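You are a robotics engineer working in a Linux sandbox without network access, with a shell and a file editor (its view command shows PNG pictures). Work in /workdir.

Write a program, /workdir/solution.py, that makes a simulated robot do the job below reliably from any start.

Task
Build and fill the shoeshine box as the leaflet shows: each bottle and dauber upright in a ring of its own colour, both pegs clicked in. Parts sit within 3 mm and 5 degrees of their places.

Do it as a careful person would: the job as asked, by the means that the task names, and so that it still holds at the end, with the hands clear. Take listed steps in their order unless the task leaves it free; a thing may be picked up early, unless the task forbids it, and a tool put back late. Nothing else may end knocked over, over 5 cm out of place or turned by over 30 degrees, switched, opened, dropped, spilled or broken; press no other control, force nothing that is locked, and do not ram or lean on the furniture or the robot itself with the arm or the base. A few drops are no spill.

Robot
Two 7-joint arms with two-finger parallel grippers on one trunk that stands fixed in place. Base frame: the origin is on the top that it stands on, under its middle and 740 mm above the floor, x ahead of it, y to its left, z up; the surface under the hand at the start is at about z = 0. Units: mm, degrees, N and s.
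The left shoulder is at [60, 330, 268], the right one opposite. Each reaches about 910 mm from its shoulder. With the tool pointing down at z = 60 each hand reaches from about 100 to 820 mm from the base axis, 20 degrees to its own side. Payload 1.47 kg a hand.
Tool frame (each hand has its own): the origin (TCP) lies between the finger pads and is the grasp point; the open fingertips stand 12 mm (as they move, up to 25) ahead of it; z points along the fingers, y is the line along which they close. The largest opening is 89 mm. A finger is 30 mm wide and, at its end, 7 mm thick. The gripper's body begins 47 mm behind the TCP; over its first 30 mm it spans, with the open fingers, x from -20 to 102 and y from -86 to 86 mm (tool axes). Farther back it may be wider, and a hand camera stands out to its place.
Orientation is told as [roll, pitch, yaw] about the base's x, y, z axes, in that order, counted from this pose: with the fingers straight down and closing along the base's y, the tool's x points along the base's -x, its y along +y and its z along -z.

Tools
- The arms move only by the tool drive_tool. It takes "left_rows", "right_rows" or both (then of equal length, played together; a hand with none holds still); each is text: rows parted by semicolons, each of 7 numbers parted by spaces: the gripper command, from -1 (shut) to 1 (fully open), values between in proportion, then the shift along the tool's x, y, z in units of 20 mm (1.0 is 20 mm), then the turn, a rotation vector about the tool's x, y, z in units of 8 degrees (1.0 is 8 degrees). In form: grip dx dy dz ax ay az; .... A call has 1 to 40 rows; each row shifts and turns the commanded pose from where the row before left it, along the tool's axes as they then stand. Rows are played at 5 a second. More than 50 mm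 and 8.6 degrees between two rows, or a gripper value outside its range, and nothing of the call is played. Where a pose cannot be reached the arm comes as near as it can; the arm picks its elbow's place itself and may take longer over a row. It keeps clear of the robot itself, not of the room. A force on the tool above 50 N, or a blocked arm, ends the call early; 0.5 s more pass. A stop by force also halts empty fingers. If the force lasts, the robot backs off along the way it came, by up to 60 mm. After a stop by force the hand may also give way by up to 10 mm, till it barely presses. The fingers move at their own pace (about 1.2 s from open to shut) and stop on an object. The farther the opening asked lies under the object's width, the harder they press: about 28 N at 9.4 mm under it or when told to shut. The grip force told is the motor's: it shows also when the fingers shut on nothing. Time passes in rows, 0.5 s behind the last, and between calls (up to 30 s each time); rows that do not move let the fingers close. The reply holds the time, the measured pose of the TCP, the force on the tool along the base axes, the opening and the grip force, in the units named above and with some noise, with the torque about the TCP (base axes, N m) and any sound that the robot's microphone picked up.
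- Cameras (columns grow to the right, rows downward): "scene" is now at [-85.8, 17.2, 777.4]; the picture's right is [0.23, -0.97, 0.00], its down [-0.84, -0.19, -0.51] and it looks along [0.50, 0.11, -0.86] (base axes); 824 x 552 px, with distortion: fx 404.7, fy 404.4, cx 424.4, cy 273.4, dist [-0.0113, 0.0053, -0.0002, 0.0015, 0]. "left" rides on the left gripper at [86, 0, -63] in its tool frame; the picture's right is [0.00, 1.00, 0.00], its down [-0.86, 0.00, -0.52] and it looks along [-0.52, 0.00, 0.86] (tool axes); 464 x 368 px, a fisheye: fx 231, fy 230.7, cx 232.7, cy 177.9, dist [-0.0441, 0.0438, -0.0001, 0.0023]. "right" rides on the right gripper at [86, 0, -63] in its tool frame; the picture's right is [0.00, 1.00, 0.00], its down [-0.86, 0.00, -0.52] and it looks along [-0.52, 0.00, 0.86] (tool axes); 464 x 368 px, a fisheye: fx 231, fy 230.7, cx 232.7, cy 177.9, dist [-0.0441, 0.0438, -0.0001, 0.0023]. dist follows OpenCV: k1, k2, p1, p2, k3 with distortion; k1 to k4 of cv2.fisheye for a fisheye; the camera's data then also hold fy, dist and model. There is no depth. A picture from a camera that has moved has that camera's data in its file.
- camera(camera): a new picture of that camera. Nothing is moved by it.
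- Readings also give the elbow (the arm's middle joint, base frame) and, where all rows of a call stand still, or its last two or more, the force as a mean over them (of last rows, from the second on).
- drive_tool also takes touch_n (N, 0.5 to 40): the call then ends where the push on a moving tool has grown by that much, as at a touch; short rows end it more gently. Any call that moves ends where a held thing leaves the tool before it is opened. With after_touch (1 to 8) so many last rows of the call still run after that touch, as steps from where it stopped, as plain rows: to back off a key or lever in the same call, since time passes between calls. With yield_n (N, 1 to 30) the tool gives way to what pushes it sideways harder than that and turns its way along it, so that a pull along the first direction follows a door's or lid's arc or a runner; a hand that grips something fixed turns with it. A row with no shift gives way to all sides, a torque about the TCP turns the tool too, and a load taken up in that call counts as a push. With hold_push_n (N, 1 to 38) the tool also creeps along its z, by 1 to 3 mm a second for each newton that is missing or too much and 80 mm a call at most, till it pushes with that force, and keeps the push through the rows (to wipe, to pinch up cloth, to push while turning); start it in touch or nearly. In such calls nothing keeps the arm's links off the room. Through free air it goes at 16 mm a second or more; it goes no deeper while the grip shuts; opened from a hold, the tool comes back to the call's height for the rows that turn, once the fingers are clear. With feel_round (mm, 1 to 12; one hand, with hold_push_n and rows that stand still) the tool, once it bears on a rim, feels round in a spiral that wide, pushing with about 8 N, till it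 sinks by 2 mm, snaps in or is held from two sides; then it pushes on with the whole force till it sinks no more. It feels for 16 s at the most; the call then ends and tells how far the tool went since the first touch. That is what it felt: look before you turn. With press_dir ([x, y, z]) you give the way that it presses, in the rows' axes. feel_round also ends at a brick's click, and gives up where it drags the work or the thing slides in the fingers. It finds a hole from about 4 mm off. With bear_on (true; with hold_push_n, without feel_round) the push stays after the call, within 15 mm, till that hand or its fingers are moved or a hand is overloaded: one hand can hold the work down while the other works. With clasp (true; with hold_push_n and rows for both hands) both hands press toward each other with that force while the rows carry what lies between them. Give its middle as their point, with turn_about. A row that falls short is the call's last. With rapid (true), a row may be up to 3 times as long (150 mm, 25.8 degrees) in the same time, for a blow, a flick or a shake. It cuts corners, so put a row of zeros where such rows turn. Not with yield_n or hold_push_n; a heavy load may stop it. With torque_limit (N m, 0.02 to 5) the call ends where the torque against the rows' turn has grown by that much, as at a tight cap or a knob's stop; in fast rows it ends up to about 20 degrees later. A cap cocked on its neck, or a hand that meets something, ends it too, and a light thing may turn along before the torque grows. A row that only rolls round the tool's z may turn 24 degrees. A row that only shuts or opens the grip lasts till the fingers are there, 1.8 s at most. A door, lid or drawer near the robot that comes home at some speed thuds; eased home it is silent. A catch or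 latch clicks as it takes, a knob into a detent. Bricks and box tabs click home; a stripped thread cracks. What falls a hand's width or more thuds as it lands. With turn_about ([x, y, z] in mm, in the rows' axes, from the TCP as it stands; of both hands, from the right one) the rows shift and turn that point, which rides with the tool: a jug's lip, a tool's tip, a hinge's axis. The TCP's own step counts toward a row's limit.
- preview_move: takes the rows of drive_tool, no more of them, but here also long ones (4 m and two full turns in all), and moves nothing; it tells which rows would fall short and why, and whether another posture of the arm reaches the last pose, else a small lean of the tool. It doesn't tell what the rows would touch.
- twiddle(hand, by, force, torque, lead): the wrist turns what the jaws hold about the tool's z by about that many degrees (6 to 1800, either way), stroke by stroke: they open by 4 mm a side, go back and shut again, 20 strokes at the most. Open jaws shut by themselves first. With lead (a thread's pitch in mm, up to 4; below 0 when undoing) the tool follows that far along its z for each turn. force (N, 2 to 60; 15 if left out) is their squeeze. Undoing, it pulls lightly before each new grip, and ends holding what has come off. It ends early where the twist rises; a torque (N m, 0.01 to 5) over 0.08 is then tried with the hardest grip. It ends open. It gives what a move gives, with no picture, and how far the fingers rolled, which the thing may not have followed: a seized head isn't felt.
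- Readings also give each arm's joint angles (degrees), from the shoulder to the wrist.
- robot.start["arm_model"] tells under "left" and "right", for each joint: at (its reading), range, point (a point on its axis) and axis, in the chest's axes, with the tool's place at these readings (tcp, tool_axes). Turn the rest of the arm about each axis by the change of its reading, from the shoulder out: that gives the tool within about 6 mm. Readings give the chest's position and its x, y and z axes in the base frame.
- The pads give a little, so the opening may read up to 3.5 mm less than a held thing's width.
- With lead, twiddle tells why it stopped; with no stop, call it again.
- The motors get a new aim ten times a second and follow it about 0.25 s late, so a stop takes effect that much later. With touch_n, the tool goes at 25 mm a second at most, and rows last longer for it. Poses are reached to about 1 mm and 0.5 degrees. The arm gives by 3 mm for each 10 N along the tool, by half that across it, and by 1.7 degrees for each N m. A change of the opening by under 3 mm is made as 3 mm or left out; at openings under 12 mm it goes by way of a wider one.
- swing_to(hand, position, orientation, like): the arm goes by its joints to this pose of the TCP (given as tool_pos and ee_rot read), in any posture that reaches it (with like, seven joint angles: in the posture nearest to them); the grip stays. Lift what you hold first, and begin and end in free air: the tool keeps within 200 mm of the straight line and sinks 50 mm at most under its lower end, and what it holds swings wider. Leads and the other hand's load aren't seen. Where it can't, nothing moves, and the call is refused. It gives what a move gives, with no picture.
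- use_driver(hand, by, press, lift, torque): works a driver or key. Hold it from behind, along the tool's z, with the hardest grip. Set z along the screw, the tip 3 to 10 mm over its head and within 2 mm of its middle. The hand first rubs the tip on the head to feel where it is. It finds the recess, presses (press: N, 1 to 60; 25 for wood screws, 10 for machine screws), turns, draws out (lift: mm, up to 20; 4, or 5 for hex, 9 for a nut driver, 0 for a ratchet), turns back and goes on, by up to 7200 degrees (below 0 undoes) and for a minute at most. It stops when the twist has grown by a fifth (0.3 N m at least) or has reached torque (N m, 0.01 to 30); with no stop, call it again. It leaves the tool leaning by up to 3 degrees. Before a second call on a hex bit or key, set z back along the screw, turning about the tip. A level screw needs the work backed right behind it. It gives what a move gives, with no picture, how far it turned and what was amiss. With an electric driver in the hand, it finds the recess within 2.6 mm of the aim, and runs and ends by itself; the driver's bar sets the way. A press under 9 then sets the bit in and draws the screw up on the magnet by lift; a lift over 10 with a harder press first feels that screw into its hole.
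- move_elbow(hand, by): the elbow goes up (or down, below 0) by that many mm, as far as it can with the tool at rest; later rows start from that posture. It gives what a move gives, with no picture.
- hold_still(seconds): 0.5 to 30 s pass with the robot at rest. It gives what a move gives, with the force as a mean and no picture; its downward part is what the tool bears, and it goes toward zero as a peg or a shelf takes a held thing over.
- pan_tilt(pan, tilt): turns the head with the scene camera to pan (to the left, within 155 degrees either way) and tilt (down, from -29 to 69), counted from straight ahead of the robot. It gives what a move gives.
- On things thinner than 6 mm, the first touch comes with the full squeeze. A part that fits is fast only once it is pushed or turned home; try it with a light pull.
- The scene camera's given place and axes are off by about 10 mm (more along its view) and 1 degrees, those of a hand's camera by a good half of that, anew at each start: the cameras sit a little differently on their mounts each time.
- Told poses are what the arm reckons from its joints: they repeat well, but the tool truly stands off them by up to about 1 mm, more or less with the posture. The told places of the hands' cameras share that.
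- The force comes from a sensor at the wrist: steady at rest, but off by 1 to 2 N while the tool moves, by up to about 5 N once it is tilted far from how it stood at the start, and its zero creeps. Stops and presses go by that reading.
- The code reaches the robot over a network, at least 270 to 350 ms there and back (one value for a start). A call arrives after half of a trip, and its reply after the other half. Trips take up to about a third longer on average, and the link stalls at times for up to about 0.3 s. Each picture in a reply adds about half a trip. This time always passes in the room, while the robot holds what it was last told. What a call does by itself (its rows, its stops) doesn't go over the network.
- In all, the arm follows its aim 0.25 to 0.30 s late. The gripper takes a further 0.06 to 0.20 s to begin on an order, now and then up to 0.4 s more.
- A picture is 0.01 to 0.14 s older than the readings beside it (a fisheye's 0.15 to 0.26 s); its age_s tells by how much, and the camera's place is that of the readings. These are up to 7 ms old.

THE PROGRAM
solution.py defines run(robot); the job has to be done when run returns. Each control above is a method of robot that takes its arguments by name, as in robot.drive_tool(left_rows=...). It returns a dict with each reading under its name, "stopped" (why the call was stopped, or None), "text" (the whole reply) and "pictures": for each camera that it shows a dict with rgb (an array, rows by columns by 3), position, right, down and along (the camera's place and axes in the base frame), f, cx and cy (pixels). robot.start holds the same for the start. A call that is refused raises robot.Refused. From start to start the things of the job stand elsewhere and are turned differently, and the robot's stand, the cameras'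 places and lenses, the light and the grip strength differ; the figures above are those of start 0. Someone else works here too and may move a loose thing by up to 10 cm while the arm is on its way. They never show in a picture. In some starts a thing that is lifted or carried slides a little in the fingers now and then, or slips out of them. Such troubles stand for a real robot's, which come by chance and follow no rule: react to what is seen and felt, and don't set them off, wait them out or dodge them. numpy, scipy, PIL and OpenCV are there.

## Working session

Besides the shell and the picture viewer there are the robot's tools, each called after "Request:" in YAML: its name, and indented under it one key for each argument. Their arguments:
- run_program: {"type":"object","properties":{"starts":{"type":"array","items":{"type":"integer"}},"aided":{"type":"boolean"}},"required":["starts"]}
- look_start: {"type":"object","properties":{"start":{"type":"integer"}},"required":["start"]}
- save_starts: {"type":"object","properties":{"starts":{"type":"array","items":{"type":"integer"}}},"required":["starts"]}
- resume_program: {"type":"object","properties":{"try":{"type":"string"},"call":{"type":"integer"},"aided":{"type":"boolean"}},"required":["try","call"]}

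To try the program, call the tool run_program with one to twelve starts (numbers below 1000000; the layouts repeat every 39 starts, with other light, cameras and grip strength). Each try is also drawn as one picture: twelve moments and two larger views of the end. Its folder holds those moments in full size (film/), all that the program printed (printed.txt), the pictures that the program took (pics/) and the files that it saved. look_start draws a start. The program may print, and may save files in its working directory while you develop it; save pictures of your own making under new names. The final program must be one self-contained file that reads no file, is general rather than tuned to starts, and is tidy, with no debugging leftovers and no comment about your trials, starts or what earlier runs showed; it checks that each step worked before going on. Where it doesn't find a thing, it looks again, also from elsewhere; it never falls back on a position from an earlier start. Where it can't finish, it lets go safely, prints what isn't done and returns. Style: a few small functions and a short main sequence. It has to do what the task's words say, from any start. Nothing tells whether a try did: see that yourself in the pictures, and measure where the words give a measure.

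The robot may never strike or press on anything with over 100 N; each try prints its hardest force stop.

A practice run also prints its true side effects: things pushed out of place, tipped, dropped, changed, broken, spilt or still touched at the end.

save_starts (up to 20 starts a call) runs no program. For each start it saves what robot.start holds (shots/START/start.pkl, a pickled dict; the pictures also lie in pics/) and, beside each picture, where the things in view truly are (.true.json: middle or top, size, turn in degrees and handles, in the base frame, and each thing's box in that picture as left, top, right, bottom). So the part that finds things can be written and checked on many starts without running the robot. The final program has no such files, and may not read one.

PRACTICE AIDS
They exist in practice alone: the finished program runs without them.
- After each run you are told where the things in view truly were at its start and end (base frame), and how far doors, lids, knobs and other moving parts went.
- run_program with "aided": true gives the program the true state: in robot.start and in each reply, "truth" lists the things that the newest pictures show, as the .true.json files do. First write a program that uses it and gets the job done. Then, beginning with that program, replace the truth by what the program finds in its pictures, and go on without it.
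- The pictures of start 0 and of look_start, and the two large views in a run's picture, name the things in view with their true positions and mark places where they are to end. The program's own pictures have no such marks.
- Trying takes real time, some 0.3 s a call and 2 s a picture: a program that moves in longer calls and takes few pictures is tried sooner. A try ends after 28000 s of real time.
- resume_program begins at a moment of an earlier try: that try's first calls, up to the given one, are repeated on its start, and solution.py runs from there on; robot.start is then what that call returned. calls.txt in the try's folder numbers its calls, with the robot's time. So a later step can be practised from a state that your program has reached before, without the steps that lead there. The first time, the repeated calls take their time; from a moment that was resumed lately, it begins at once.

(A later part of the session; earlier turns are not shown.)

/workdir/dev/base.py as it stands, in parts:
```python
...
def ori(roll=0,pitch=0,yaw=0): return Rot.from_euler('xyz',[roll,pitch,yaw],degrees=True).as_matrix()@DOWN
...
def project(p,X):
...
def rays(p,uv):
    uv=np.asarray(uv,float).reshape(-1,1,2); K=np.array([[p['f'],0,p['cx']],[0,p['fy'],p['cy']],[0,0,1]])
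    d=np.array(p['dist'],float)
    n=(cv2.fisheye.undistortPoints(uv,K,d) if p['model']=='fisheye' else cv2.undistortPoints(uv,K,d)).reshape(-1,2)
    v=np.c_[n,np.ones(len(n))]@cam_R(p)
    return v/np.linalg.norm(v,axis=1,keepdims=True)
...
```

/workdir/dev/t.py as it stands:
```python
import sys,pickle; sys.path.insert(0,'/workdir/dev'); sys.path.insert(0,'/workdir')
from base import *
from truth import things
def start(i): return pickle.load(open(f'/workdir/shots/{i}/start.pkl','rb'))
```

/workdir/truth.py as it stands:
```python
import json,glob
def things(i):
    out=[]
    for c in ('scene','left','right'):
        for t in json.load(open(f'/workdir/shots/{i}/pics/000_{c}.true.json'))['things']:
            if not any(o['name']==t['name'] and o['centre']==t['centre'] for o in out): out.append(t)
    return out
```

```bash
cd /workdir; cat > dev/mv.py <<'E'
class Hand:
    def __init__(s,robot,name):
        s.r=robot; s.n=name; s.grip=1.0; s.last=robot.start
    @property
    def p(s): return np.array(s.last[s.n+'_tool_pos'],float)
    @property
    def R(s): return ori(*s.last[s.n+'_ee_rot'])
    def rows(s,p,R,step=40,turn=8,grip=None,p0=None,R0=None):
        p0=s.p if p0 is None else p0; R0=s.R if R0 is None else R0
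        if grip is not None: s.grip=grip
        rv=Rot.from_matrix(R0.T@R).as_rotvec(degrees=True); d=np.asarray(p,float)-p0
        n=int(max(1,np.ceil(np.linalg.norm(d)/step),np.ceil(np.linalg.norm(rv)/turn)))
        out=[]
        for i in range(n):
            Ri=R0@Rot.from_rotvec(rv*i/n,degrees=True).as_matrix()
            out.append([s.grip,*(Ri.T@d/n/20),*(rv/n/8)])
        return out
    def play(s,rows,**k):
        s.last=s.r.drive_tool(**{s.n+'_rows':'; '.join(' '.join('%.5f'%v for v in r) for r in rows)},**k); return s.last
    def go(s,p,R=None,step=40,grip=None,**k):
        return s.play(s.rows(p,s.R if R is None else R,step,grip=grip),**k)
    def look(s): return s.r.camera(camera=s.n)['pictures'][s.n]
E
cat dev/base.py dev/mv.py > solution.py; cat >> solution.py <<'E'
import os,sys,time
def run(robot):
    print(os.getcwd(), os.path.exists('/workdir/dev/base.py'), [m for m in dir(robot) if m[0]!='_'])
    L=Hand(robot,'left'); R=Hand(robot,'right')
    r=L.go([300,420,340],ori()); print(r['text']); print(r.keys(), r['pictures'].keys())
    for p,pit in (([440,-150,300],-30),([480,-50,260],-30),([480,-150,260],-30),([480,-250,260],-30),([470,-250,190],-30),([470,-150,190],-30),([470,-50,190],-30),([450,-70,130],-25),([450,-230,130],-25)):
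        r=R.go(p,ori(0,pit,0)); print(r['t'],r['stopped'],R.p,r['right_ee_rot'],list(r['pictures']))
        q=robot.camera(camera='right'); print(q.keys())
    print(q['text'])
    R.go([400,-200,300],ori())
    robot.camera(camera='scene')
E
```

```text
(no output)
```

Request:
run_program:
  starts: [2]
  aided: true

```text
start 2: the program ran to its end; ended at 26 s after 21 calls; force stops 0; side effects: none; picture: runs/004_start2/film.png
truly, at the start (base frame, mm): shoeshine frame middle [222.0, 41.0, 75.0], turned 6.0 degrees; side board middle [240.0, -340.0, 31.0], turned -90.0 degrees; side board middle [290.0, -340.0, 31.0], turned -90.0 degrees; cream bottle middle [262.0, 345.0, 44.0], turned -8.0 degrees; cream dauber middle [327.0, 400.0, 43.0], turned 104.0 degrees; cream bottle middle [262.0, 412.0, 44.0], turned -159.0 degrees; cream dauber middle [420.0, 168.0, 43.0], turned 95.0 degrees; cream bottle middle [354.0, 200.0, 44.0], turned -97.0 degrees; cream dauber middle [139.0, 413.0, 43.0], turned 142.0 degrees; cream bottle middle [197.0, 362.0, 44.0], turned -108.0 degrees; cream dauber middle [127.0, 185.0, 43.0], turned -20.0 degrees; hole plate middle [535.0, 308.0, 16.0], turned 26.0 degrees; top bar middle [376.0, -367.0, 19.0], turned -88.0 degrees; footrest middle [460.0, -259.0, 14.0], turned -92.0 degrees; lock peg middle [543.0, -492.0, 21.0], turned -32.0 degrees; lock peg middle [485.0, -539.0, 21.0], turned 35.0 degrees
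truly, at the end (base frame, mm): shoeshine frame middle [222.0, 41.0, 75.0], turned 6.0 degrees; side board middle [240.0, -340.0, 31.0], turned -90.0 degrees; side board middle [290.0, -340.0, 31.0], turned -90.0 degrees; cream bottle middle [262.0, 345.0, 44.0], turned -8.0 degrees; cream dauber middle [327.0, 400.0, 43.0], turned 104.0 degrees; cream bottle middle [262.0, 412.0, 44.0], turned -159.0 degrees; cream dauber middle [420.0, 168.0, 43.0], turned 95.0 degrees; cream bottle middle [354.0, 200.0, 44.0], turned -97.0 degrees; cream dauber middle [139.0, 413.0, 43.0], turned 142.0 degrees; cream bottle middle [197.0, 362.0, 44.0], turned -108.0 degrees; cream dauber middle [127.0, 185.0, 43.0], turned -20.0 degrees; hole plate middle [535.0, 308.0, 16.0], turned 26.0 degrees; top bar middle [376.0, -367.0, 19.0], turned -88.0 degrees; footrest middle [460.0, -259.0, 14.0], turned -92.0 degrees; lock peg middle [543.0, -492.0, 21.0], turned -32.0 degrees; lock peg middle [485.0, -539.0, 21.0], turned 35.0 degrees
/workdir/runs/004_start2 True ['Refused', 'start']
t: 2.3
left_tool_pos: [299.5, 420.5, 339.4]
left_ee_rot: [-0.1, 0.0, 0.1]
left_wrist_force: [0.0, -0.3, -0.1]
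left_moment: [0.05, -0.01, 0.0]
left_grip_width: 88.8
left_grip_force: 0.0
left_joint angles: [45.5, -61.7, -34.3, 132.1, -30.5, 102.7, -159.8]
left_elbow: [-84.8, 520.0, 445.0]
right_tool_pos: [445.1, -126.8, 285.8]
right_ee_rot: [0.0, 0.0, 0.0]
right_wrist_force: [0.0, -0.1, 0.2]
right_moment: [0.01, 0.0, 0.01]
right_grip_width: 88.8
right_grip_force: 0.1
right_joint angles: [46.3, -8.7, -17.3, 116.3, -2.7, 72.0, -149.9]
right_elbow: [75.1, -337.0, 565.1]
left joints allow a turn about the tool's z of: [70.0, -360.0]
chest position: [-0.2, -0.2, 268.0]
chest axes: [[1.0, 0.0001, 0.0], [-0.0001, 1.0, 0.0], [0.0, 0.0, 1.0]]
head pan, tilt: [-3.2, 62.0]
dict_keys(['stopped', 'text', 't', 'left_tool_pos', 'left_ee_rot', 'left_wrist_force', 'left_moment', 'left_grip_width', 'left_grip_force', 'left_joint angles', 'left_elbow', 'right_tool_pos', 'right_ee_rot', 'right_wrist_force', 'right_moment', 'right_grip_width', 'right_grip_force', 'right_joint angles', 'right_elbow', "left joints allow a turn about the tool's z of", 'chest position', 'chest axes', 'head pan, tilt', 'truth', 'pictures']) dict_keys([])
4.0 None [ 440.2 -150.2  300.4] [-0.1, -29.8, 0.0] []
dict_keys(['stopped', 'text', 'taken', 'truth', 'pictures'])
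6.8 None [479.9 -50.9 259.6] [-0.2, -30.1, 0.0] []
dict_keys(['stopped', 'text', 'taken', 'truth', 'pictures'])
8.7 None [ 479.9 -149.8  259.6] [0.3, -30.2, -0.1] []
dict_keys(['stopped', 'text', 'taken', 'truth', 'pictures'])
11.4 None [ 480.6 -248.5  260.5] [0.2, -30.1, -0.1] []
dict_keys(['stopped', 'text', 'taken', 'truth', 'pictures'])
13.2 None [ 469.4 -250.8  190. ] [-0.3, -29.7, 0.2] []
dict_keys(['stopped', 'text', 'taken', 'truth', 'pictures'])
16.0 None [ 470.1 -150.7  190.3] [0.3, -30.2, -0.2] []
dict_keys(['stopped', 'text', 'taken', 'truth', 'pictures'])
18.0 None [469.9 -50.1 189. ] [-0.3, -30.1, 0.0] []
dict_keys(['stopped', 'text', 'taken', 'truth', 'pictures'])
20.6 None [449.6 -69.1 130.2] [-0.1, -25.0, 0.1] []
dict_keys(['stopped', 'text', 'taken', 'truth', 'pictures'])
23.1 None [ 450.8 -230.1  130. ] [0.1, -24.9, 0.1] []
dict_keys(['stopped', 'text', 'taken', 'truth', 'pictures'])
taken
```

```bash
cd /workdir; ls runs/004_start2 runs/004_start2/pics; cat runs/004_start2/calls.txt | cut -c1-200 | head; python3 -c "
import cv2,numpy as np,glob
fs=sorted(glob.glob('runs/004_start2/pics/*right.png'))
print(fs)
ims=[cv2.rotate(cv2.imread(f),cv2.ROTATE_180) for f in fs[-9:]]
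cv2.imwrite('v/a.png',np.vstack([np.hstack(ims[3*r:3*r+3]) for r in range(3)]))
"
```

```text
runs/004_start2:
calls.txt
film
film.png
pics
printed.txt
solution.py

runs/004_start2/pics:
000_left.json
000_left.png
000_right.json
000_right.png
000_scene.json
000_scene.png
003_right.json
003_right.png
006_right.json
006_right.png
008_right.json
008_right.png
010_right.json
010_right.png
013_right.json
013_right.png
015_right.json
015_right.png
018_right.json
018_right.png
020_right.json
020_right.png
023_right.json
023_right.png
025_scene.json
025_scene.png
1 2.3 s drive_tool
2 4.0 s drive_tool
3 4.3 s camera
4 6.8 s drive_tool
5 7.1 s camera
6 8.7 s drive_tool
7 9.0 s camera
8 11.4 s drive_tool
9 11.8 s camera
10 13.2 s drive_tool
['runs/004_start2/pics/000_right.png', 'runs/004_start2/pics/003_right.png', 'runs/004_start2/pics/006_right.png', 'runs/004_start2/pics/008_right.png', 'runs/004_start2/pics/010_right.png', 'runs/004_start2/pics/013_right.png', 'runs/004_start2/pics/015_right.png', 'runs/004_start2/pics/018_right.png', 'runs/004_start2/pics/020_right.png', 'runs/004_start2/pics/023_right.png']
```

View /workdir/v/a.png

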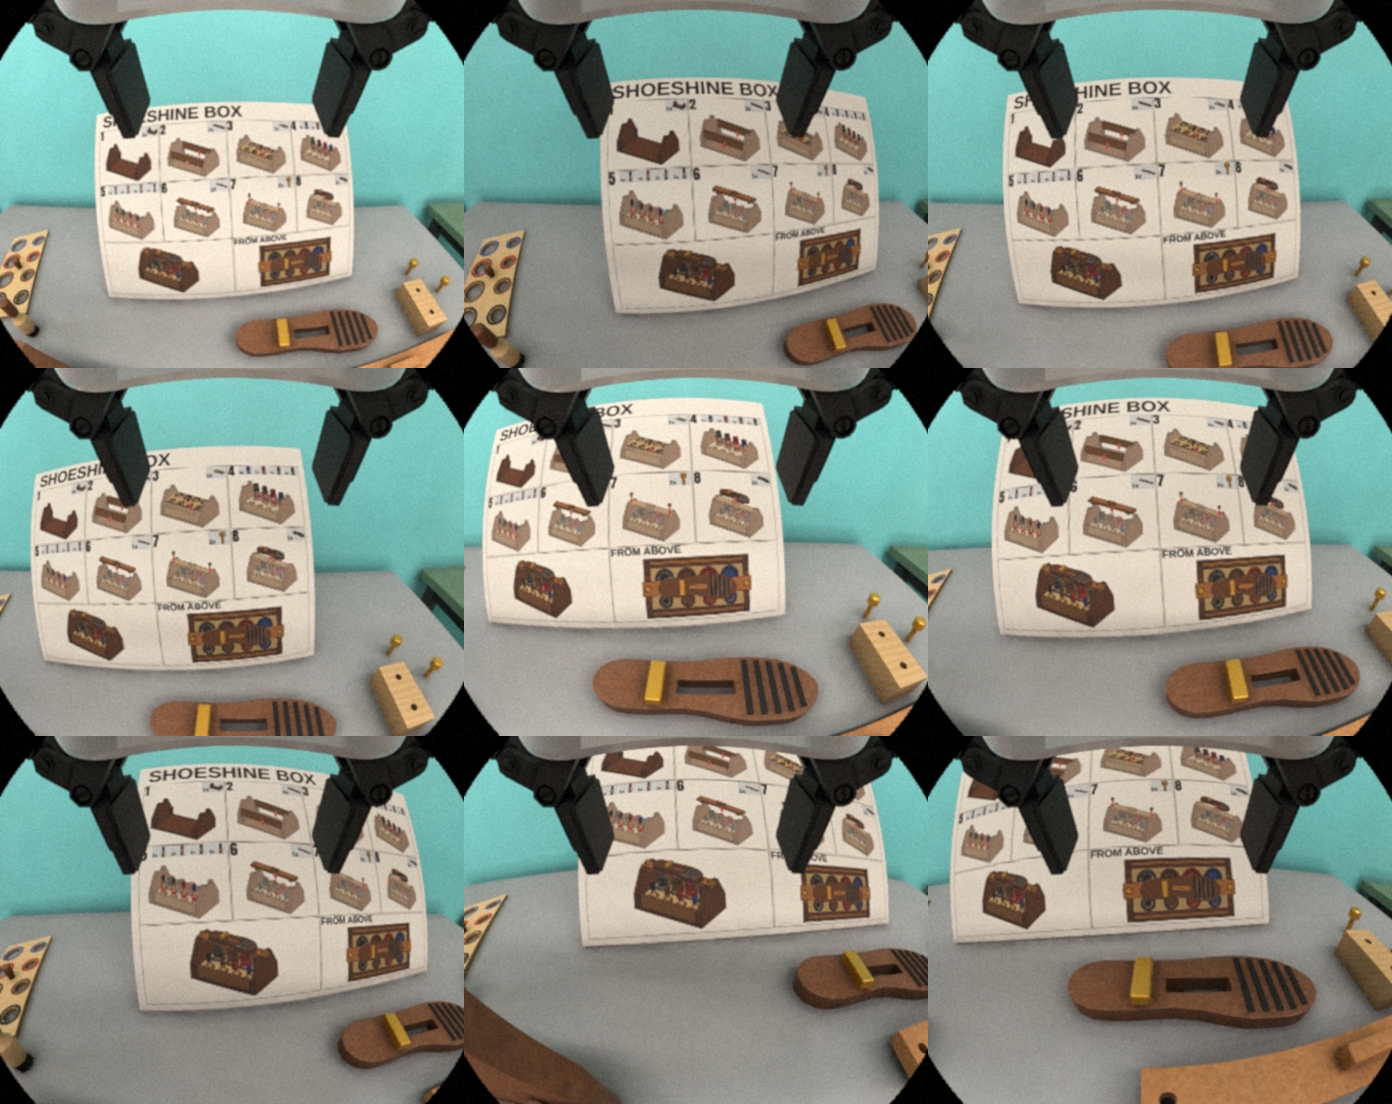

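View /workdir/runs/004_start2/film.png

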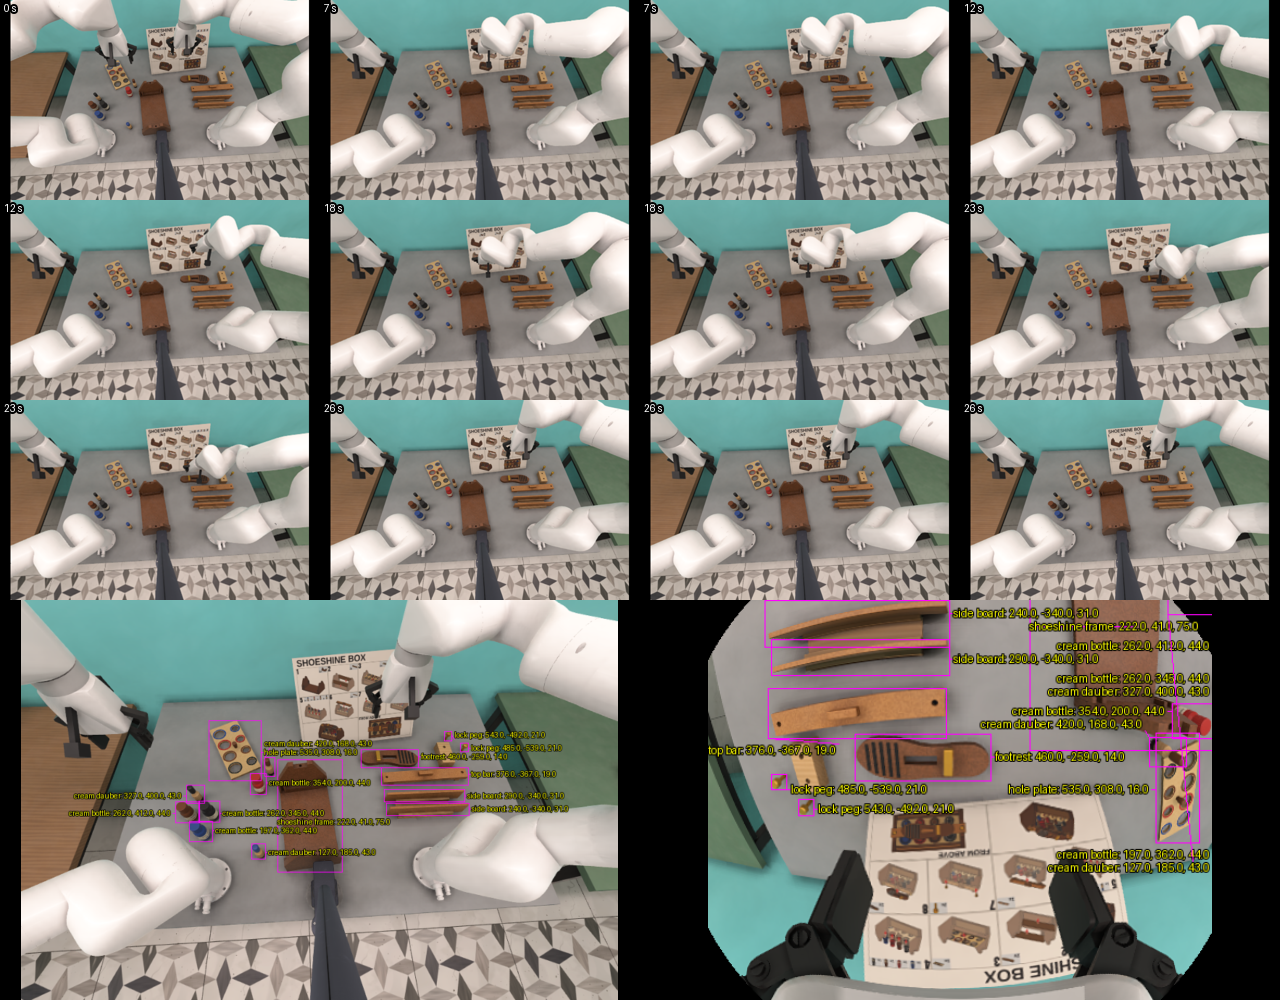

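```bash
cd /workdir; cat >> dev/t.py <<'E'
import json,glob
def pic(f):
    p=json.load(open(f.replace('.png','.json'))); p['rgb']=cv2.imread(f)[...,::-1].copy(); return p
def tri(obs):
    A=np.zeros((3,3)); b=np.zeros(3)
    for p,uv in obs:
        v=rays(p,[uv])[0]; M=np.eye(3)-np.outer(v,v); A+=M; b+=M@np.array(p['position'])
    X=np.linalg.solve(A,b); return X,[np.round(project(p,X)-uv,1) for p,uv in obs]
def save(name,rgb): cv2.imwrite('/workdir/v/'+name+'.png',np.ascontiguousarray(rgb[...,::-1]))
def grid(ims,n):
    h=max(i.shape[0] for i in ims); w=max(i.shape[1] for i in ims)
    ims=[np.pad(i,((0,h-i.shape[0]+2),(0,w-i.shape[1]+2),(0,0))) for i in ims]
    while len(ims)%n: ims.append(np.zeros_like(ims[0]))
    return np.vstack([np.hstack(ims[k:k+n]) for k in range(0,len(ims),n)])
def ortho(p,o,u,v,w,h,s=2.):
    a,b=np.meshgrid((np.arange(int(w*s))+.5)/s-w/2,(np.arange(int(h*s))+.5)/s-h/2)
    X=np.asarray(o,float)+a[...,None]*np.asarray(u,float)+b[...,None]*np.asarray(v,float)
    m=project(p,X).astype(np.float32)
    return cv2.remap(p['rgb'],m[...,0],m[...,1],cv2.INTER_CUBIC)
E
cd dev; python3 -c "
from t import *
P=lambda n:pic(f'../runs/004_start2/pics/{n:03d}_right.png')
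f=lambda u,v:(463-u,367-v)
print(tri([(P(3),f(348,102)),(P(10),f(303,78)),(P(6),f(374,88)),(P(13),f(299,35))]))
print(tri([(P(3),f(97,114)),(P(10),f(35,107)),(P(20),f(141,33))]))
print(tri([(P(3),f(109,297)),(P(10),f(43,292)),(P(20),f(140,274))]))
print(tri([(P(3),f(353,279)),(P(10),f(313,293)),(P(13),f(321,246))]))
"
```

```text
(array([ 811.86177785, -384.51696216,  276.84879998]), [array([10.9,  4.1]), array([1.1, 2.2]), array([-10.6,  -1.7]), array([-1.8, -5.1])])
(array([706.45835547,  86.41866123, 242.04732931]), [array([ -3.4, -10.5]), array([-10.4,  -9.8]), array([12.8, 24.6])])
(array([488.03121915,  21.52452225,  17.63983974]), [array([ -6. , -14.9]), array([  0.5, -15.2]), array([10.4, 50.2])])
(array([ 541.57691   , -354.67189759,   28.43986104]), [array([-0.7, -0. ]), array([0.9, 0.9]), array([-0. , -0.9])])
```

```bash
cd /workdir/dev; python3 -c "
from t import *
P=lambda n:pic(f'../runs/004_start2/pics/{n:03d}_right.png')
f=lambda u,v:(463-u,367-v)
print(tri([(P(10),f(303,78)),(P(13),f(299,35))]))
print(tri([(P(3),f(97,114)),(P(10),f(35,107)),(P(18),f(141,33))]))
print(tri([(P(3),f(109,297)),(P(10),f(43,292)),(P(18),f(140,274))]))
print(tri([(P(3),f(353,279)),(P(10),f(313,293)),(P(13),f(321,246))]))
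"
```

```text
(array([ 733.36385838, -360.08367468,  272.45177757]), [array([ 1.3, -0. ]), array([-1.3,  0. ])])
(array([665.21736323,  64.53627366, 267.11627952]), [array([ 0.3, -0.7]), array([0. , 0.9]), array([-0.3, -0.4])])
(array([518.37941527,  47.84215087,   9.69457272]), [array([0.4, 0.2]), array([-0. ,  0.3]), array([-0.6, -0.6])])
(array([ 541.57691   , -354.67189759,   28.43986104]), [array([-0.7, -0. ]), array([0.9, 0.9]), array([-0. , -0.9])])
```

```bash
cd /workdir; cat > solution.py <<'E'
exec(open('/workdir/dev/base.py').read()); exec(open('/workdir/dev/mv.py').read())
CAM=np.array([86,0,-63.]); ALONG=np.array([-.5176,0,.8556])
def view(H,X,d,R):
    r=H.go(np.array(X)-R@ALONG*d-R@CAM,R); 
    if r['stopped']: print(r['stopped'])
    H.r.hold_still(seconds=0.5)
    return H.look()
def run(robot):
    L=Hand(robot,'left'); R=Hand(robot,'right')
    r=L.go([300,420,340],ori())
    bl=np.array([522,48,8.]); u=np.array([40,-417,0.]); v=np.array([148,14,260.])
    R.go([450,-150,280],ori(0,-29,5))
    for a,b in ((.13,.74),(.37,.74),(.62,.74),(.87,.74),(.87,.45),(.62,.45),(.37,.45),(.13,.45)):
        view(R,bl+a*u+b*v,140,ori(0,-29,5))
    for a,b in ((.25,.25),(.75,.25)):
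        view(R,bl+a*u+b*v,150,ori(0,-20,5))
    R.go([400,-200,300],ori())
    # frame
    for X,d,o in (([355,55,100],230,ori(0,0,6)),([355,55,70],210,ori(0,-15,6)),([355,55,150],200,ori(0,28,6))):
        view(R,X,d,o)
    R.go([300,-100,300],ori())
    view(R,[265,-340,30],250,ori(0,28,0))
    view(R,[265,-340,30],220,ori(0,0,0))
    view(R,[376,-367,30],200,ori(0,0,0))
    view(R,[460,-259,30],180,ori(0,0,0))
    view(R,[510,-510,20],170,ori(0,0,0))
    R.go([300,-440,250],ori(0,0,90))
    view(R,[265,-430,30],200,ori(0,0,90))
    view(R,[376,-467,30],200,ori(0,0,90))
    R.go([300,-440,300],ori(0,0,0))
    view(L,[535,308,10],220,ori(0,28,0))
    view(L,[535,308,10],200,ori(0,0,0))
    view(L,[390,184,50],200,ori(0,0,0))
E
```

```text
(no output)
```

Request:
run_program:
  starts: [2]

```text
start 2: the program ran to its end; ended at 99 s after 75 calls; force stops 0; side effects: none; picture: runs/005_start2/film.png
truly, at the start (base frame, mm): shoeshine frame middle [222.0, 41.0, 75.0], turned 6.0 degrees; side board middle [240.0, -340.0, 31.0], turned -90.0 degrees; side board middle [290.0, -340.0, 31.0], turned -90.0 degrees; cream bottle middle [262.0, 345.0, 44.0], turned -8.0 degrees; cream dauber middle [327.0, 400.0, 43.0], turned 104.0 degrees; cream bottle middle [262.0, 412.0, 44.0], turned -159.0 degrees; cream dauber middle [420.0, 168.0, 43.0], turned 95.0 degrees; cream bottle middle [354.0, 200.0, 44.0], turned -97.0 degrees; cream dauber middle [139.0, 413.0, 43.0], turned 142.0 degrees; cream bottle middle [197.0, 362.0, 44.0], turned -108.0 degrees; cream dauber middle [127.0, 185.0, 43.0], turned -20.0 degrees; hole plate middle [535.0, 308.0, 16.0], turned 26.0 degrees; top bar middle [376.0, -367.0, 19.0], turned -88.0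 degrees; footrest middle [460.0, -259.0, 14.0], turned -92.0 degrees; lock peg middle [543.0, -492.0, 21.0], turned -32.0 degrees; lock peg middle [485.0, -539.0, 21.0], turned 35.0 degrees
truly, at the end (base frame, mm): shoeshine frame middle [222.0, 41.0, 75.0], turned 6.0 degrees; side board middle [240.0, -340.0, 31.0], turned -90.0 degrees; side board middle [290.0, -340.0, 31.0], turned -90.0 degrees; cream bottle middle [262.0, 345.0, 44.0], turned -8.0 degrees; cream dauber middle [327.0, 400.0, 43.0], turned 104.0 degrees; cream bottle middle [262.0, 412.0, 44.0], turned -159.0 degrees; cream dauber middle [420.0, 168.0, 43.0], turned 95.0 degrees; cream bottle middle [354.0, 200.0, 44.0], turned -97.0 degrees; cream dauber middle [139.0, 413.0, 43.0], turned 142.0 degrees; cream bottle middle [197.0, 362.0, 44.0], turned -108.0 degrees; cream dauber middle [127.0, 185.0, 43.0], turned -20.0 degrees; hole plate middle [535.0, 308.0, 16.0], turned 26.0 degrees; top bar middle [376.0, -367.0, 19.0], turned -88.0 degrees; footrest middle [460.0, -259.0, 14.0], turned -92.0 degrees; lock peg middle [543.0, -492.0, 21.0], turned -32.0 degrees; lock peg middle [485.0, -539.0, 21.0], turned 35.0 degrees
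```

```bash
cd /workdir/dev; python3 -c "
from t import *
fs=sorted(glob.glob('../runs/005_start2/pics/*.png'))[3:]
print([f[-13:] for f in fs])
ims=[pic(f)['rgb'][::-1,::-1] for f in fs]
order=[0,1,2,3,7,6,5,4,8,9]
save('a',grid([cv2.resize(ims[i][95:275,120:350],None,fx=2,fy=2,interpolation=cv2.INTER_CUBIC) for i in order],4))
save('b',grid(ims[10:],4))
"
```

```text
['006_right.png', '009_right.png', '013_right.png', '017_right.png', '020_right.png', '024_right.png', '027_right.png', '031_right.png', '034_right.png', '038_right.png', '043_right.png', '046_right.png', '050_right.png', '055_right.png', '059_right.png', '062_right.png', '066_right.png', '070_right.png', '074_right.png', '078_right.png', '/083_left.png', '/087_left.png', '/090_left.png']
```

View /workdir/v/a.png

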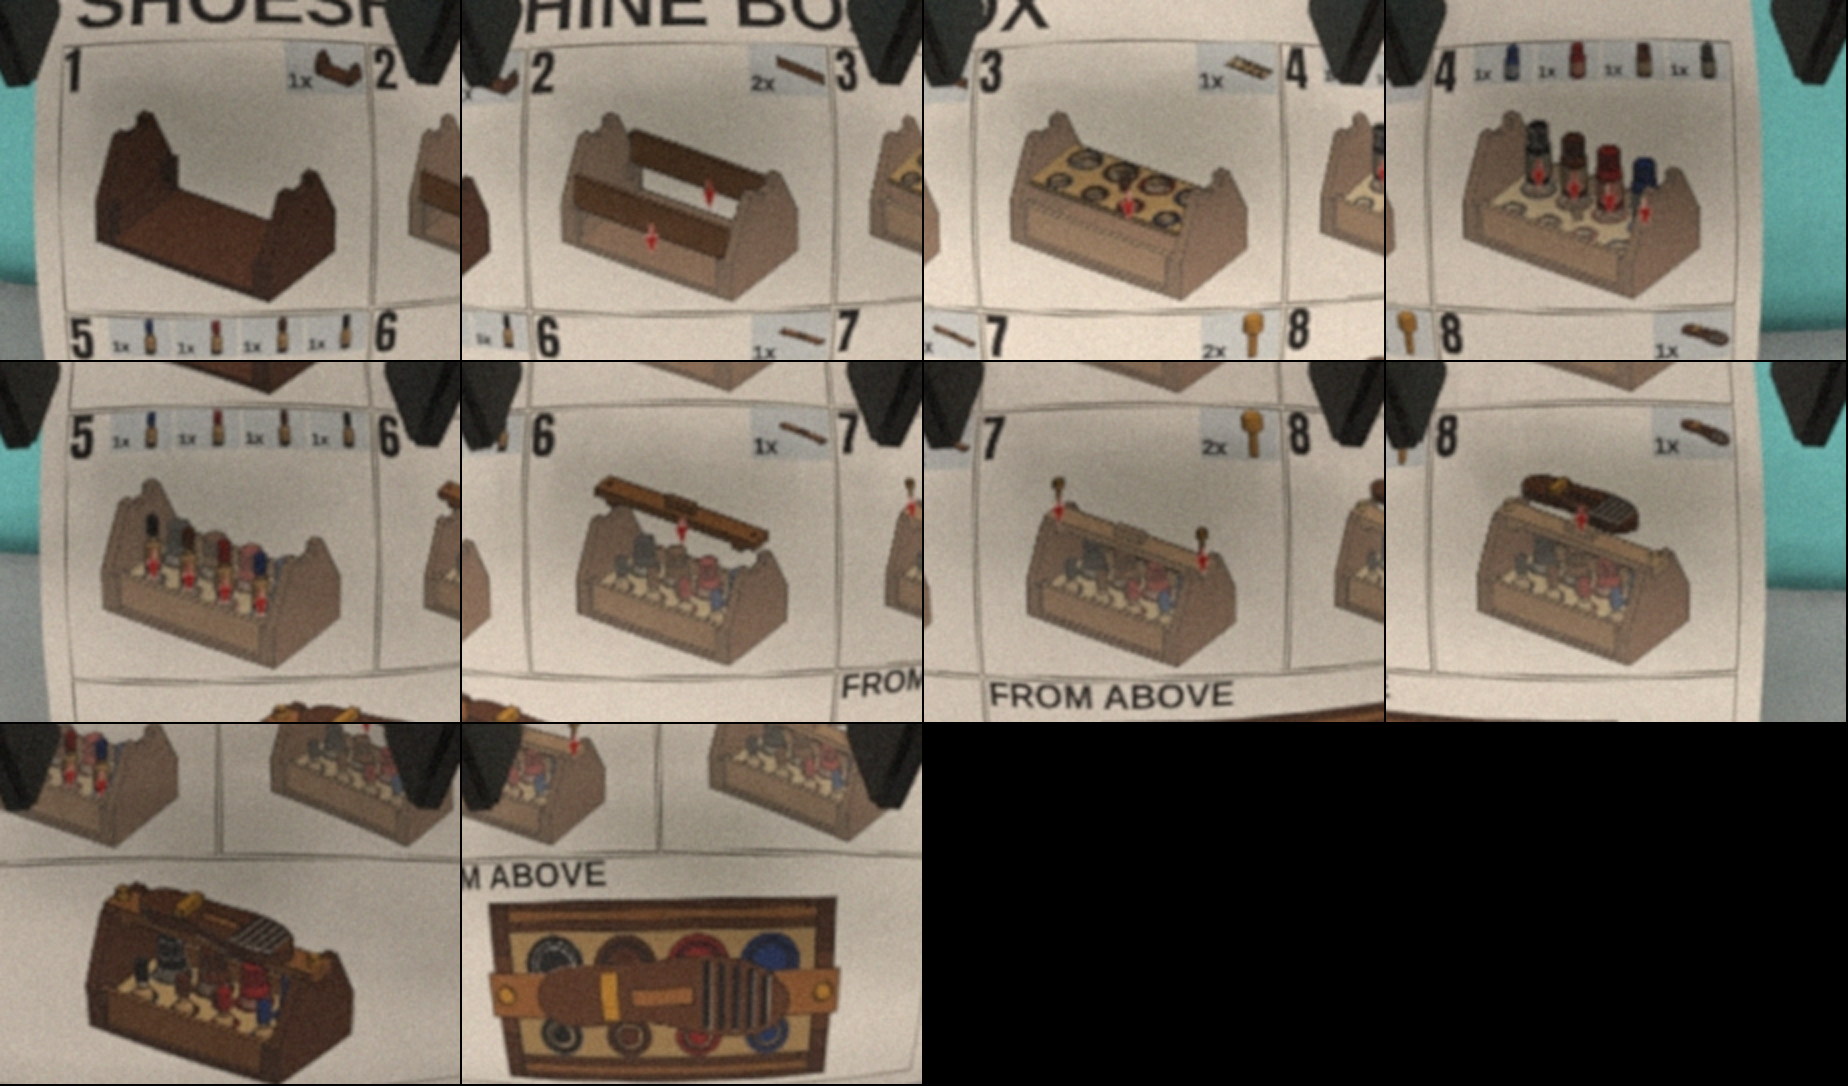

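View /workdir/v/b.png

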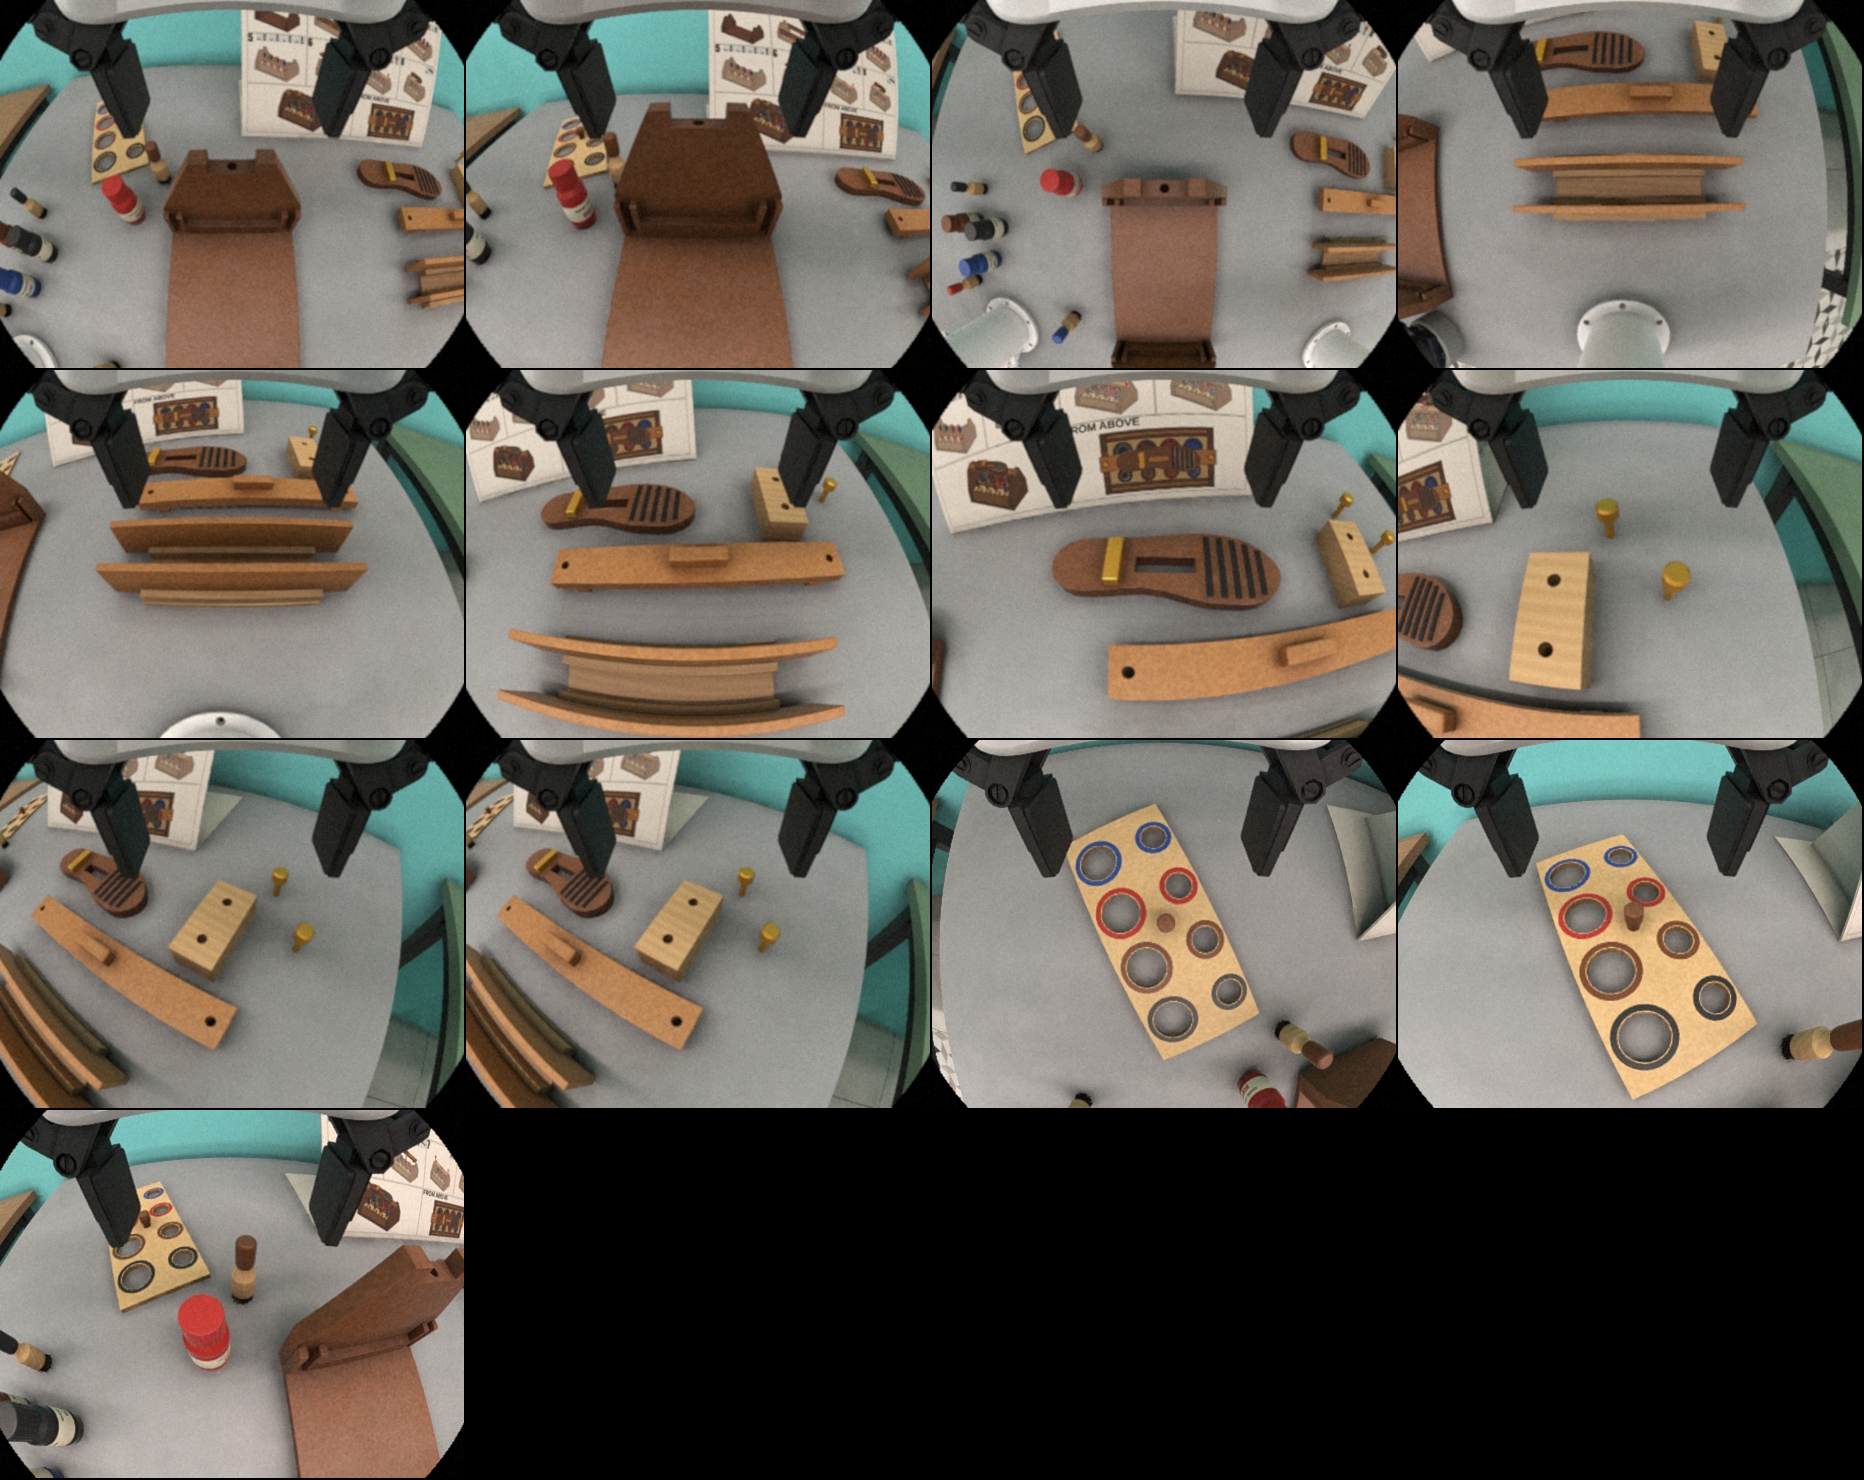

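```bash
cd /workdir/dev; cat > lay.py <<'E'
from t import *
ims=[]
for i in range(39):
    im=np.full((240,400,3),255,np.uint8); s=.27
    P=lambda x,y:(int(190-y*s),int(215-x*s))
    for y,r in ((330,63),(-330,63)): cv2.circle(im,P(60,y),int(r*s),(150,150,150),-1)
    for t in things(i):
        x,y,_=t['centre']; a,b,_=t['size']; c=Rot.from_euler('z',t['yaw'],degrees=True).as_matrix()[:2,:2]
        col={'cream bottle':(255,0,0),'cream dauber':(0,0,255),'lock peg':(0,160,0)}.get(t['name'],(0,0,0))
        if a==b: cv2.circle(im,P(x,y),int(a/2*s+.5),col,-1)
        else:
            q=np.array([[1,1],[1,-1],[-1,-1],[-1,1]])*[a/2,b/2]@c.T+[x,y]
            cv2.polylines(im,[np.array([P(*v) for v in q])],True,col,1,cv2.LINE_AA)
    cv2.putText(im,str(i),(5,20),0,.7,(0,0,0),2); ims.append(im)
    T=[t for t in things(i) if t['name'] in('cream bottle','cream dauber','lock peg')]
    for t in T:
        x,y,_=t['centre']; d=min(np.hypot(x-60,y-330),np.hypot(x-60,y+330))
        if d<190 or x<110 or t['tilt']: print(i,t['name'],x,y,'d base %.0f'%d,'tilt',t['tilt'])
save('a',grid(ims,5))
for i in (0,1,2,3):
    for c,p in start(i)['pictures'].items(): print(i,c,p['f'],p['fy'],p['cx'],p['cy'],p['dist'],p['rgb'].shape)
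E
python3 lay.py
```

```text
0 cream bottle 145.0 219.0 d base 140 tilt 0
0 cream dauber 81.0 419.0 d base 91 tilt 0
0 cream dauber 210.0 396.0 d base 164 tilt 0
1 cream bottle 196.0 376.0 d base 144 tilt 0
1 lock peg 68.0 -215.0 d base 115 tilt 0
2 cream dauber 139.0 413.0 d base 115 tilt 0
2 cream bottle 197.0 362.0 d base 141 tilt 0
2 cream dauber 127.0 185.0 d base 160 tilt 0
3 cream bottle 101.0 121.0 d base 213 tilt 0
3 cream dauber 66.0 -48.0 d base 282 tilt 0
4 cream dauber 185.0 208.0 d base 175 tilt 0
4 cream bottle 133.0 493.0 d base 179 tilt 0
4 cream dauber 176.0 322.0 d base 116 tilt 0
5 cream dauber 216.0 398.0 d base 170 tilt 0
5 cream bottle 141.0 249.0 d base 115 tilt 0
5 cream dauber 102.0 82.0 d base 252 tilt 0
6 cream bottle 102.0 120.0 d base 214 tilt 0
6 cream dauber 212.0 398.0 d base 167 tilt 0
6 lock peg 118.0 -474.0 d base 155 tilt 0
7 cream dauber 94.0 -53.0 d base 279 tilt 0
7 cream dauber 167.0 179.0 d base 185 tilt 0
7 cream bottle 223.0 308.0 d base 164 tilt 0
7 cream dauber 43.0 217.0 d base 114 tilt 0
7 cream dauber 200.0 415.0 d base 164 tilt 0
8 cream bottle 136.0 228.0 d base 127 tilt 0
8 cream dauber 99.0 119.0 d base 215 tilt 0
9 cream dauber 134.0 169.0 d base 177 tilt 0
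10 cream bottle 99.0 204.0 d base 132 tilt 0
10 cream dauber 161.0 462.0 d base 166 tilt 0
10 cream dauber 164.0 238.0 d base 139 tilt 0
11 cream dauber 85.0 423.0 d base 96 tilt 0
11 cream dauber 102.0 119.0 d base 215 tilt 0
11 cream bottle 67.0 215.0 d base 115 tilt 0
11 cream dauber 148.0 445.0 d base 145 tilt 0
12 cream bottle 217.0 350.0 d base 158 tilt 0
12 cream bottle 165.0 343.0 d base 106 tilt 0
12 cream bottle 197.0 443.0 d base 178 tilt 0
12 cream dauber 69.0 167.0 d base 163 tilt 0
12 cream bottle 80.0 76.0 d base 255 tilt 0
13 cream dauber 81.0 468.0 d base 140 tilt 0
13 cream dauber 200.0 256.0 d base 158 tilt 0
13 cream bottle 63.0 219.0 d base 111 tilt 0
13 lock peg 121.0 -228.0 d base 119 tilt 0
14 cream dauber 106.0 215.0 d base 124 tilt 0
14 cream bottle 19.0 555.0 d base 229 tilt 0
14 cream dauber 124.0 477.0 d base 160 tilt 0
15 cream bottle 80.0 86.0 d base 245 tilt 0
15 cream dauber 63.0 184.0 d base 146 tilt 0
15 cream dauber 166.0 -226.0 d base 148 tilt 0
16 cream dauber 108.0 409.0 d base 92 tilt 0
16 cream dauber 231.0 315.0 d base 172 tilt 0
16 cream bottle 169.0 291.0 d base 116 tilt 0
17 cream bottle 98.0 195.0 d base 140 tilt 0
18 cream bottle 67.0 539.0 d base 209 tilt 0
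18 cream dauber 203.0 310.0 d base 144 tilt 0
18 cream bottle 228.0 364.0 d base 171 tilt 0
19 cream bottle 200.0 294.0 d base 145 tilt 0
19 cream bottle 206.0 214.0 d base 186 tilt 0
19 cream dauber 61.0 -63.0 d base 267 tilt 0
19 cream dauber 106.0 -135.0 d base 200 tilt 0
20 cream dauber 90.0 138.0 d base 194 tilt 0
21 cream bottle 181.0 195.0 d base 181 tilt 0
21 cream dauber 185.0 251.0 d base 148 tilt 0
21 cream dauber 118.0 225.0 d base 120 tilt 0
21 cream dauber 107.0 -147.0 d base 189 tilt 0
21 cream bottle 89.0 39.0 d base 292 tilt 0
22 cream dauber 47.0 218.0 d base 113 tilt 0
22 cream bottle 106.0 147.0 d base 189 tilt 0
22 cream dauber 103.0 -182.0 d base 154 tilt 0
23 cream dauber 84.0 473.0 d base 145 tilt 0
23 cream bottle 66.0 214.0 d base 116 tilt 0
23 cream dauber 202.0 257.0 d base 160 tilt 0
24 cream dauber 215.0 373.0 d base 161 tilt 0
25 cream bottle 165.0 215.0 d base 156 tilt 0
26 cream bottle 233.0 398.0 d base 186 tilt 0
26 cream bottle 108.0 -59.0 d base 275 tilt 0
26 cream dauber 198.0 240.0 d base 165 tilt 0
26 lock peg 40.0 -122.0 d base 209 tilt 0
27 cream dauber 158.0 222.0 d base 146 tilt 0
27 cream dauber 213.0 308.0 d base 155 tilt 0
28 cream dauber 119.0 229.0 d base 117 tilt 0
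28 lock peg 207.0 -353.0 d base 149 tilt 0
29 cream bottle 187.0 354.0 d base 129 tilt 0
30 cream dauber 88.0 164.0 d base 168 tilt 0
30 cream dauber 177.0 252.0 d base 141 tilt 0
31 cream dauber 224.0 321.0 d base 164 tilt 0
31 cream bottle 213.0 405.0 d base 170 tilt 0
31 cream dauber 35.0 111.0 d base 220 tilt 0
32 cream bottle 156.0 -238.0 d base 133 tilt 0
32 cream bottle 80.0 179.0 d base 152 tilt 0
32 lock peg 509.0 -686.0 d base 573 tilt 5
33 cream dauber 125.0 232.0 d base 118 tilt 0
33 cream bottle 52.0 210.0 d base 120 tilt 0
34 cream bottle 57.0 182.0 d base 148 tilt 0
34 cream dauber 235.0 364.0 d base 178 tilt 0
34 lock peg 173.0 -441.0 d base 158 tilt 0
35 cream bottle 170.0 367.0 d base 116 tilt 0
36 cream dauber 85.0 158.0 d base 174 tilt 0
36 cream bottle 20.0 103.0 d base 230 tilt 0
36 lock peg 63.0 -452.0 d base 122 tilt 0
37 cream bottle 106.0 646.0 d base 319 tilt 0
37 cream dauber 165.0 209.0 d base 160 tilt 0
37 cream dauber 224.0 393.0 d base 176 tilt 0
38 cream bottle 132.0 240.0 d base 115 tilt 0
0 scene 404.7 404.4 424.4 273.4 [-0.0113  0.0053 -0.0002  0.0015  0.    ] (552, 824, 3)
0 right 231.0 230.7 232.7 177.9 [-0.0441  0.0438 -0.0001  0.0023] (368, 464, 3)
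0 left 231.0 230.7 232.7 177.9 [-0.0441  0.0438 -0.0001  0.0023] (368, 464, 3)
1 scene 344.6 344.4 424.4 273.4 [-0.0113  0.0053 -0.0002  0.0015  0.    ] (552, 824, 3)
1 right 231.0 230.7 232.7 177.9 [-0.0441  0.0438 -0.0001  0.0023] (368, 464, 3)
1 left 231.0 230.7 232.7 177.9 [-0.0441  0.0438 -0.0001  0.0023] (368, 464, 3)
2 scene 365.3 365.1 424.4 273.4 [-0.0113  0.0053 -0.0002  0.0015  0.    ] (552, 824, 3)
2 right 231.0 230.7 232.7 177.9 [-0.0441  0.0438 -0.0001  0.0023] (368, 464, 3)
2 left 231.0 230.7 232.7 177.9 [-0.0441  0.0438 -0.0001  0.0023] (368, 464, 3)
3 scene 320.4 320.2 424.4 273.4 [-0.0113  0.0053 -0.0002  0.0015  0.    ] (552, 824, 3)
3 right 231.0 230.7 232.7 177.9 [-0.0441  0.0438 -0.0001  0.0023] (368, 464, 3)
3 left 231.0 230.7 232.7 177.9 [-0.0441  0.0438 -0.0001  0.0023] (368, 464, 3)
```

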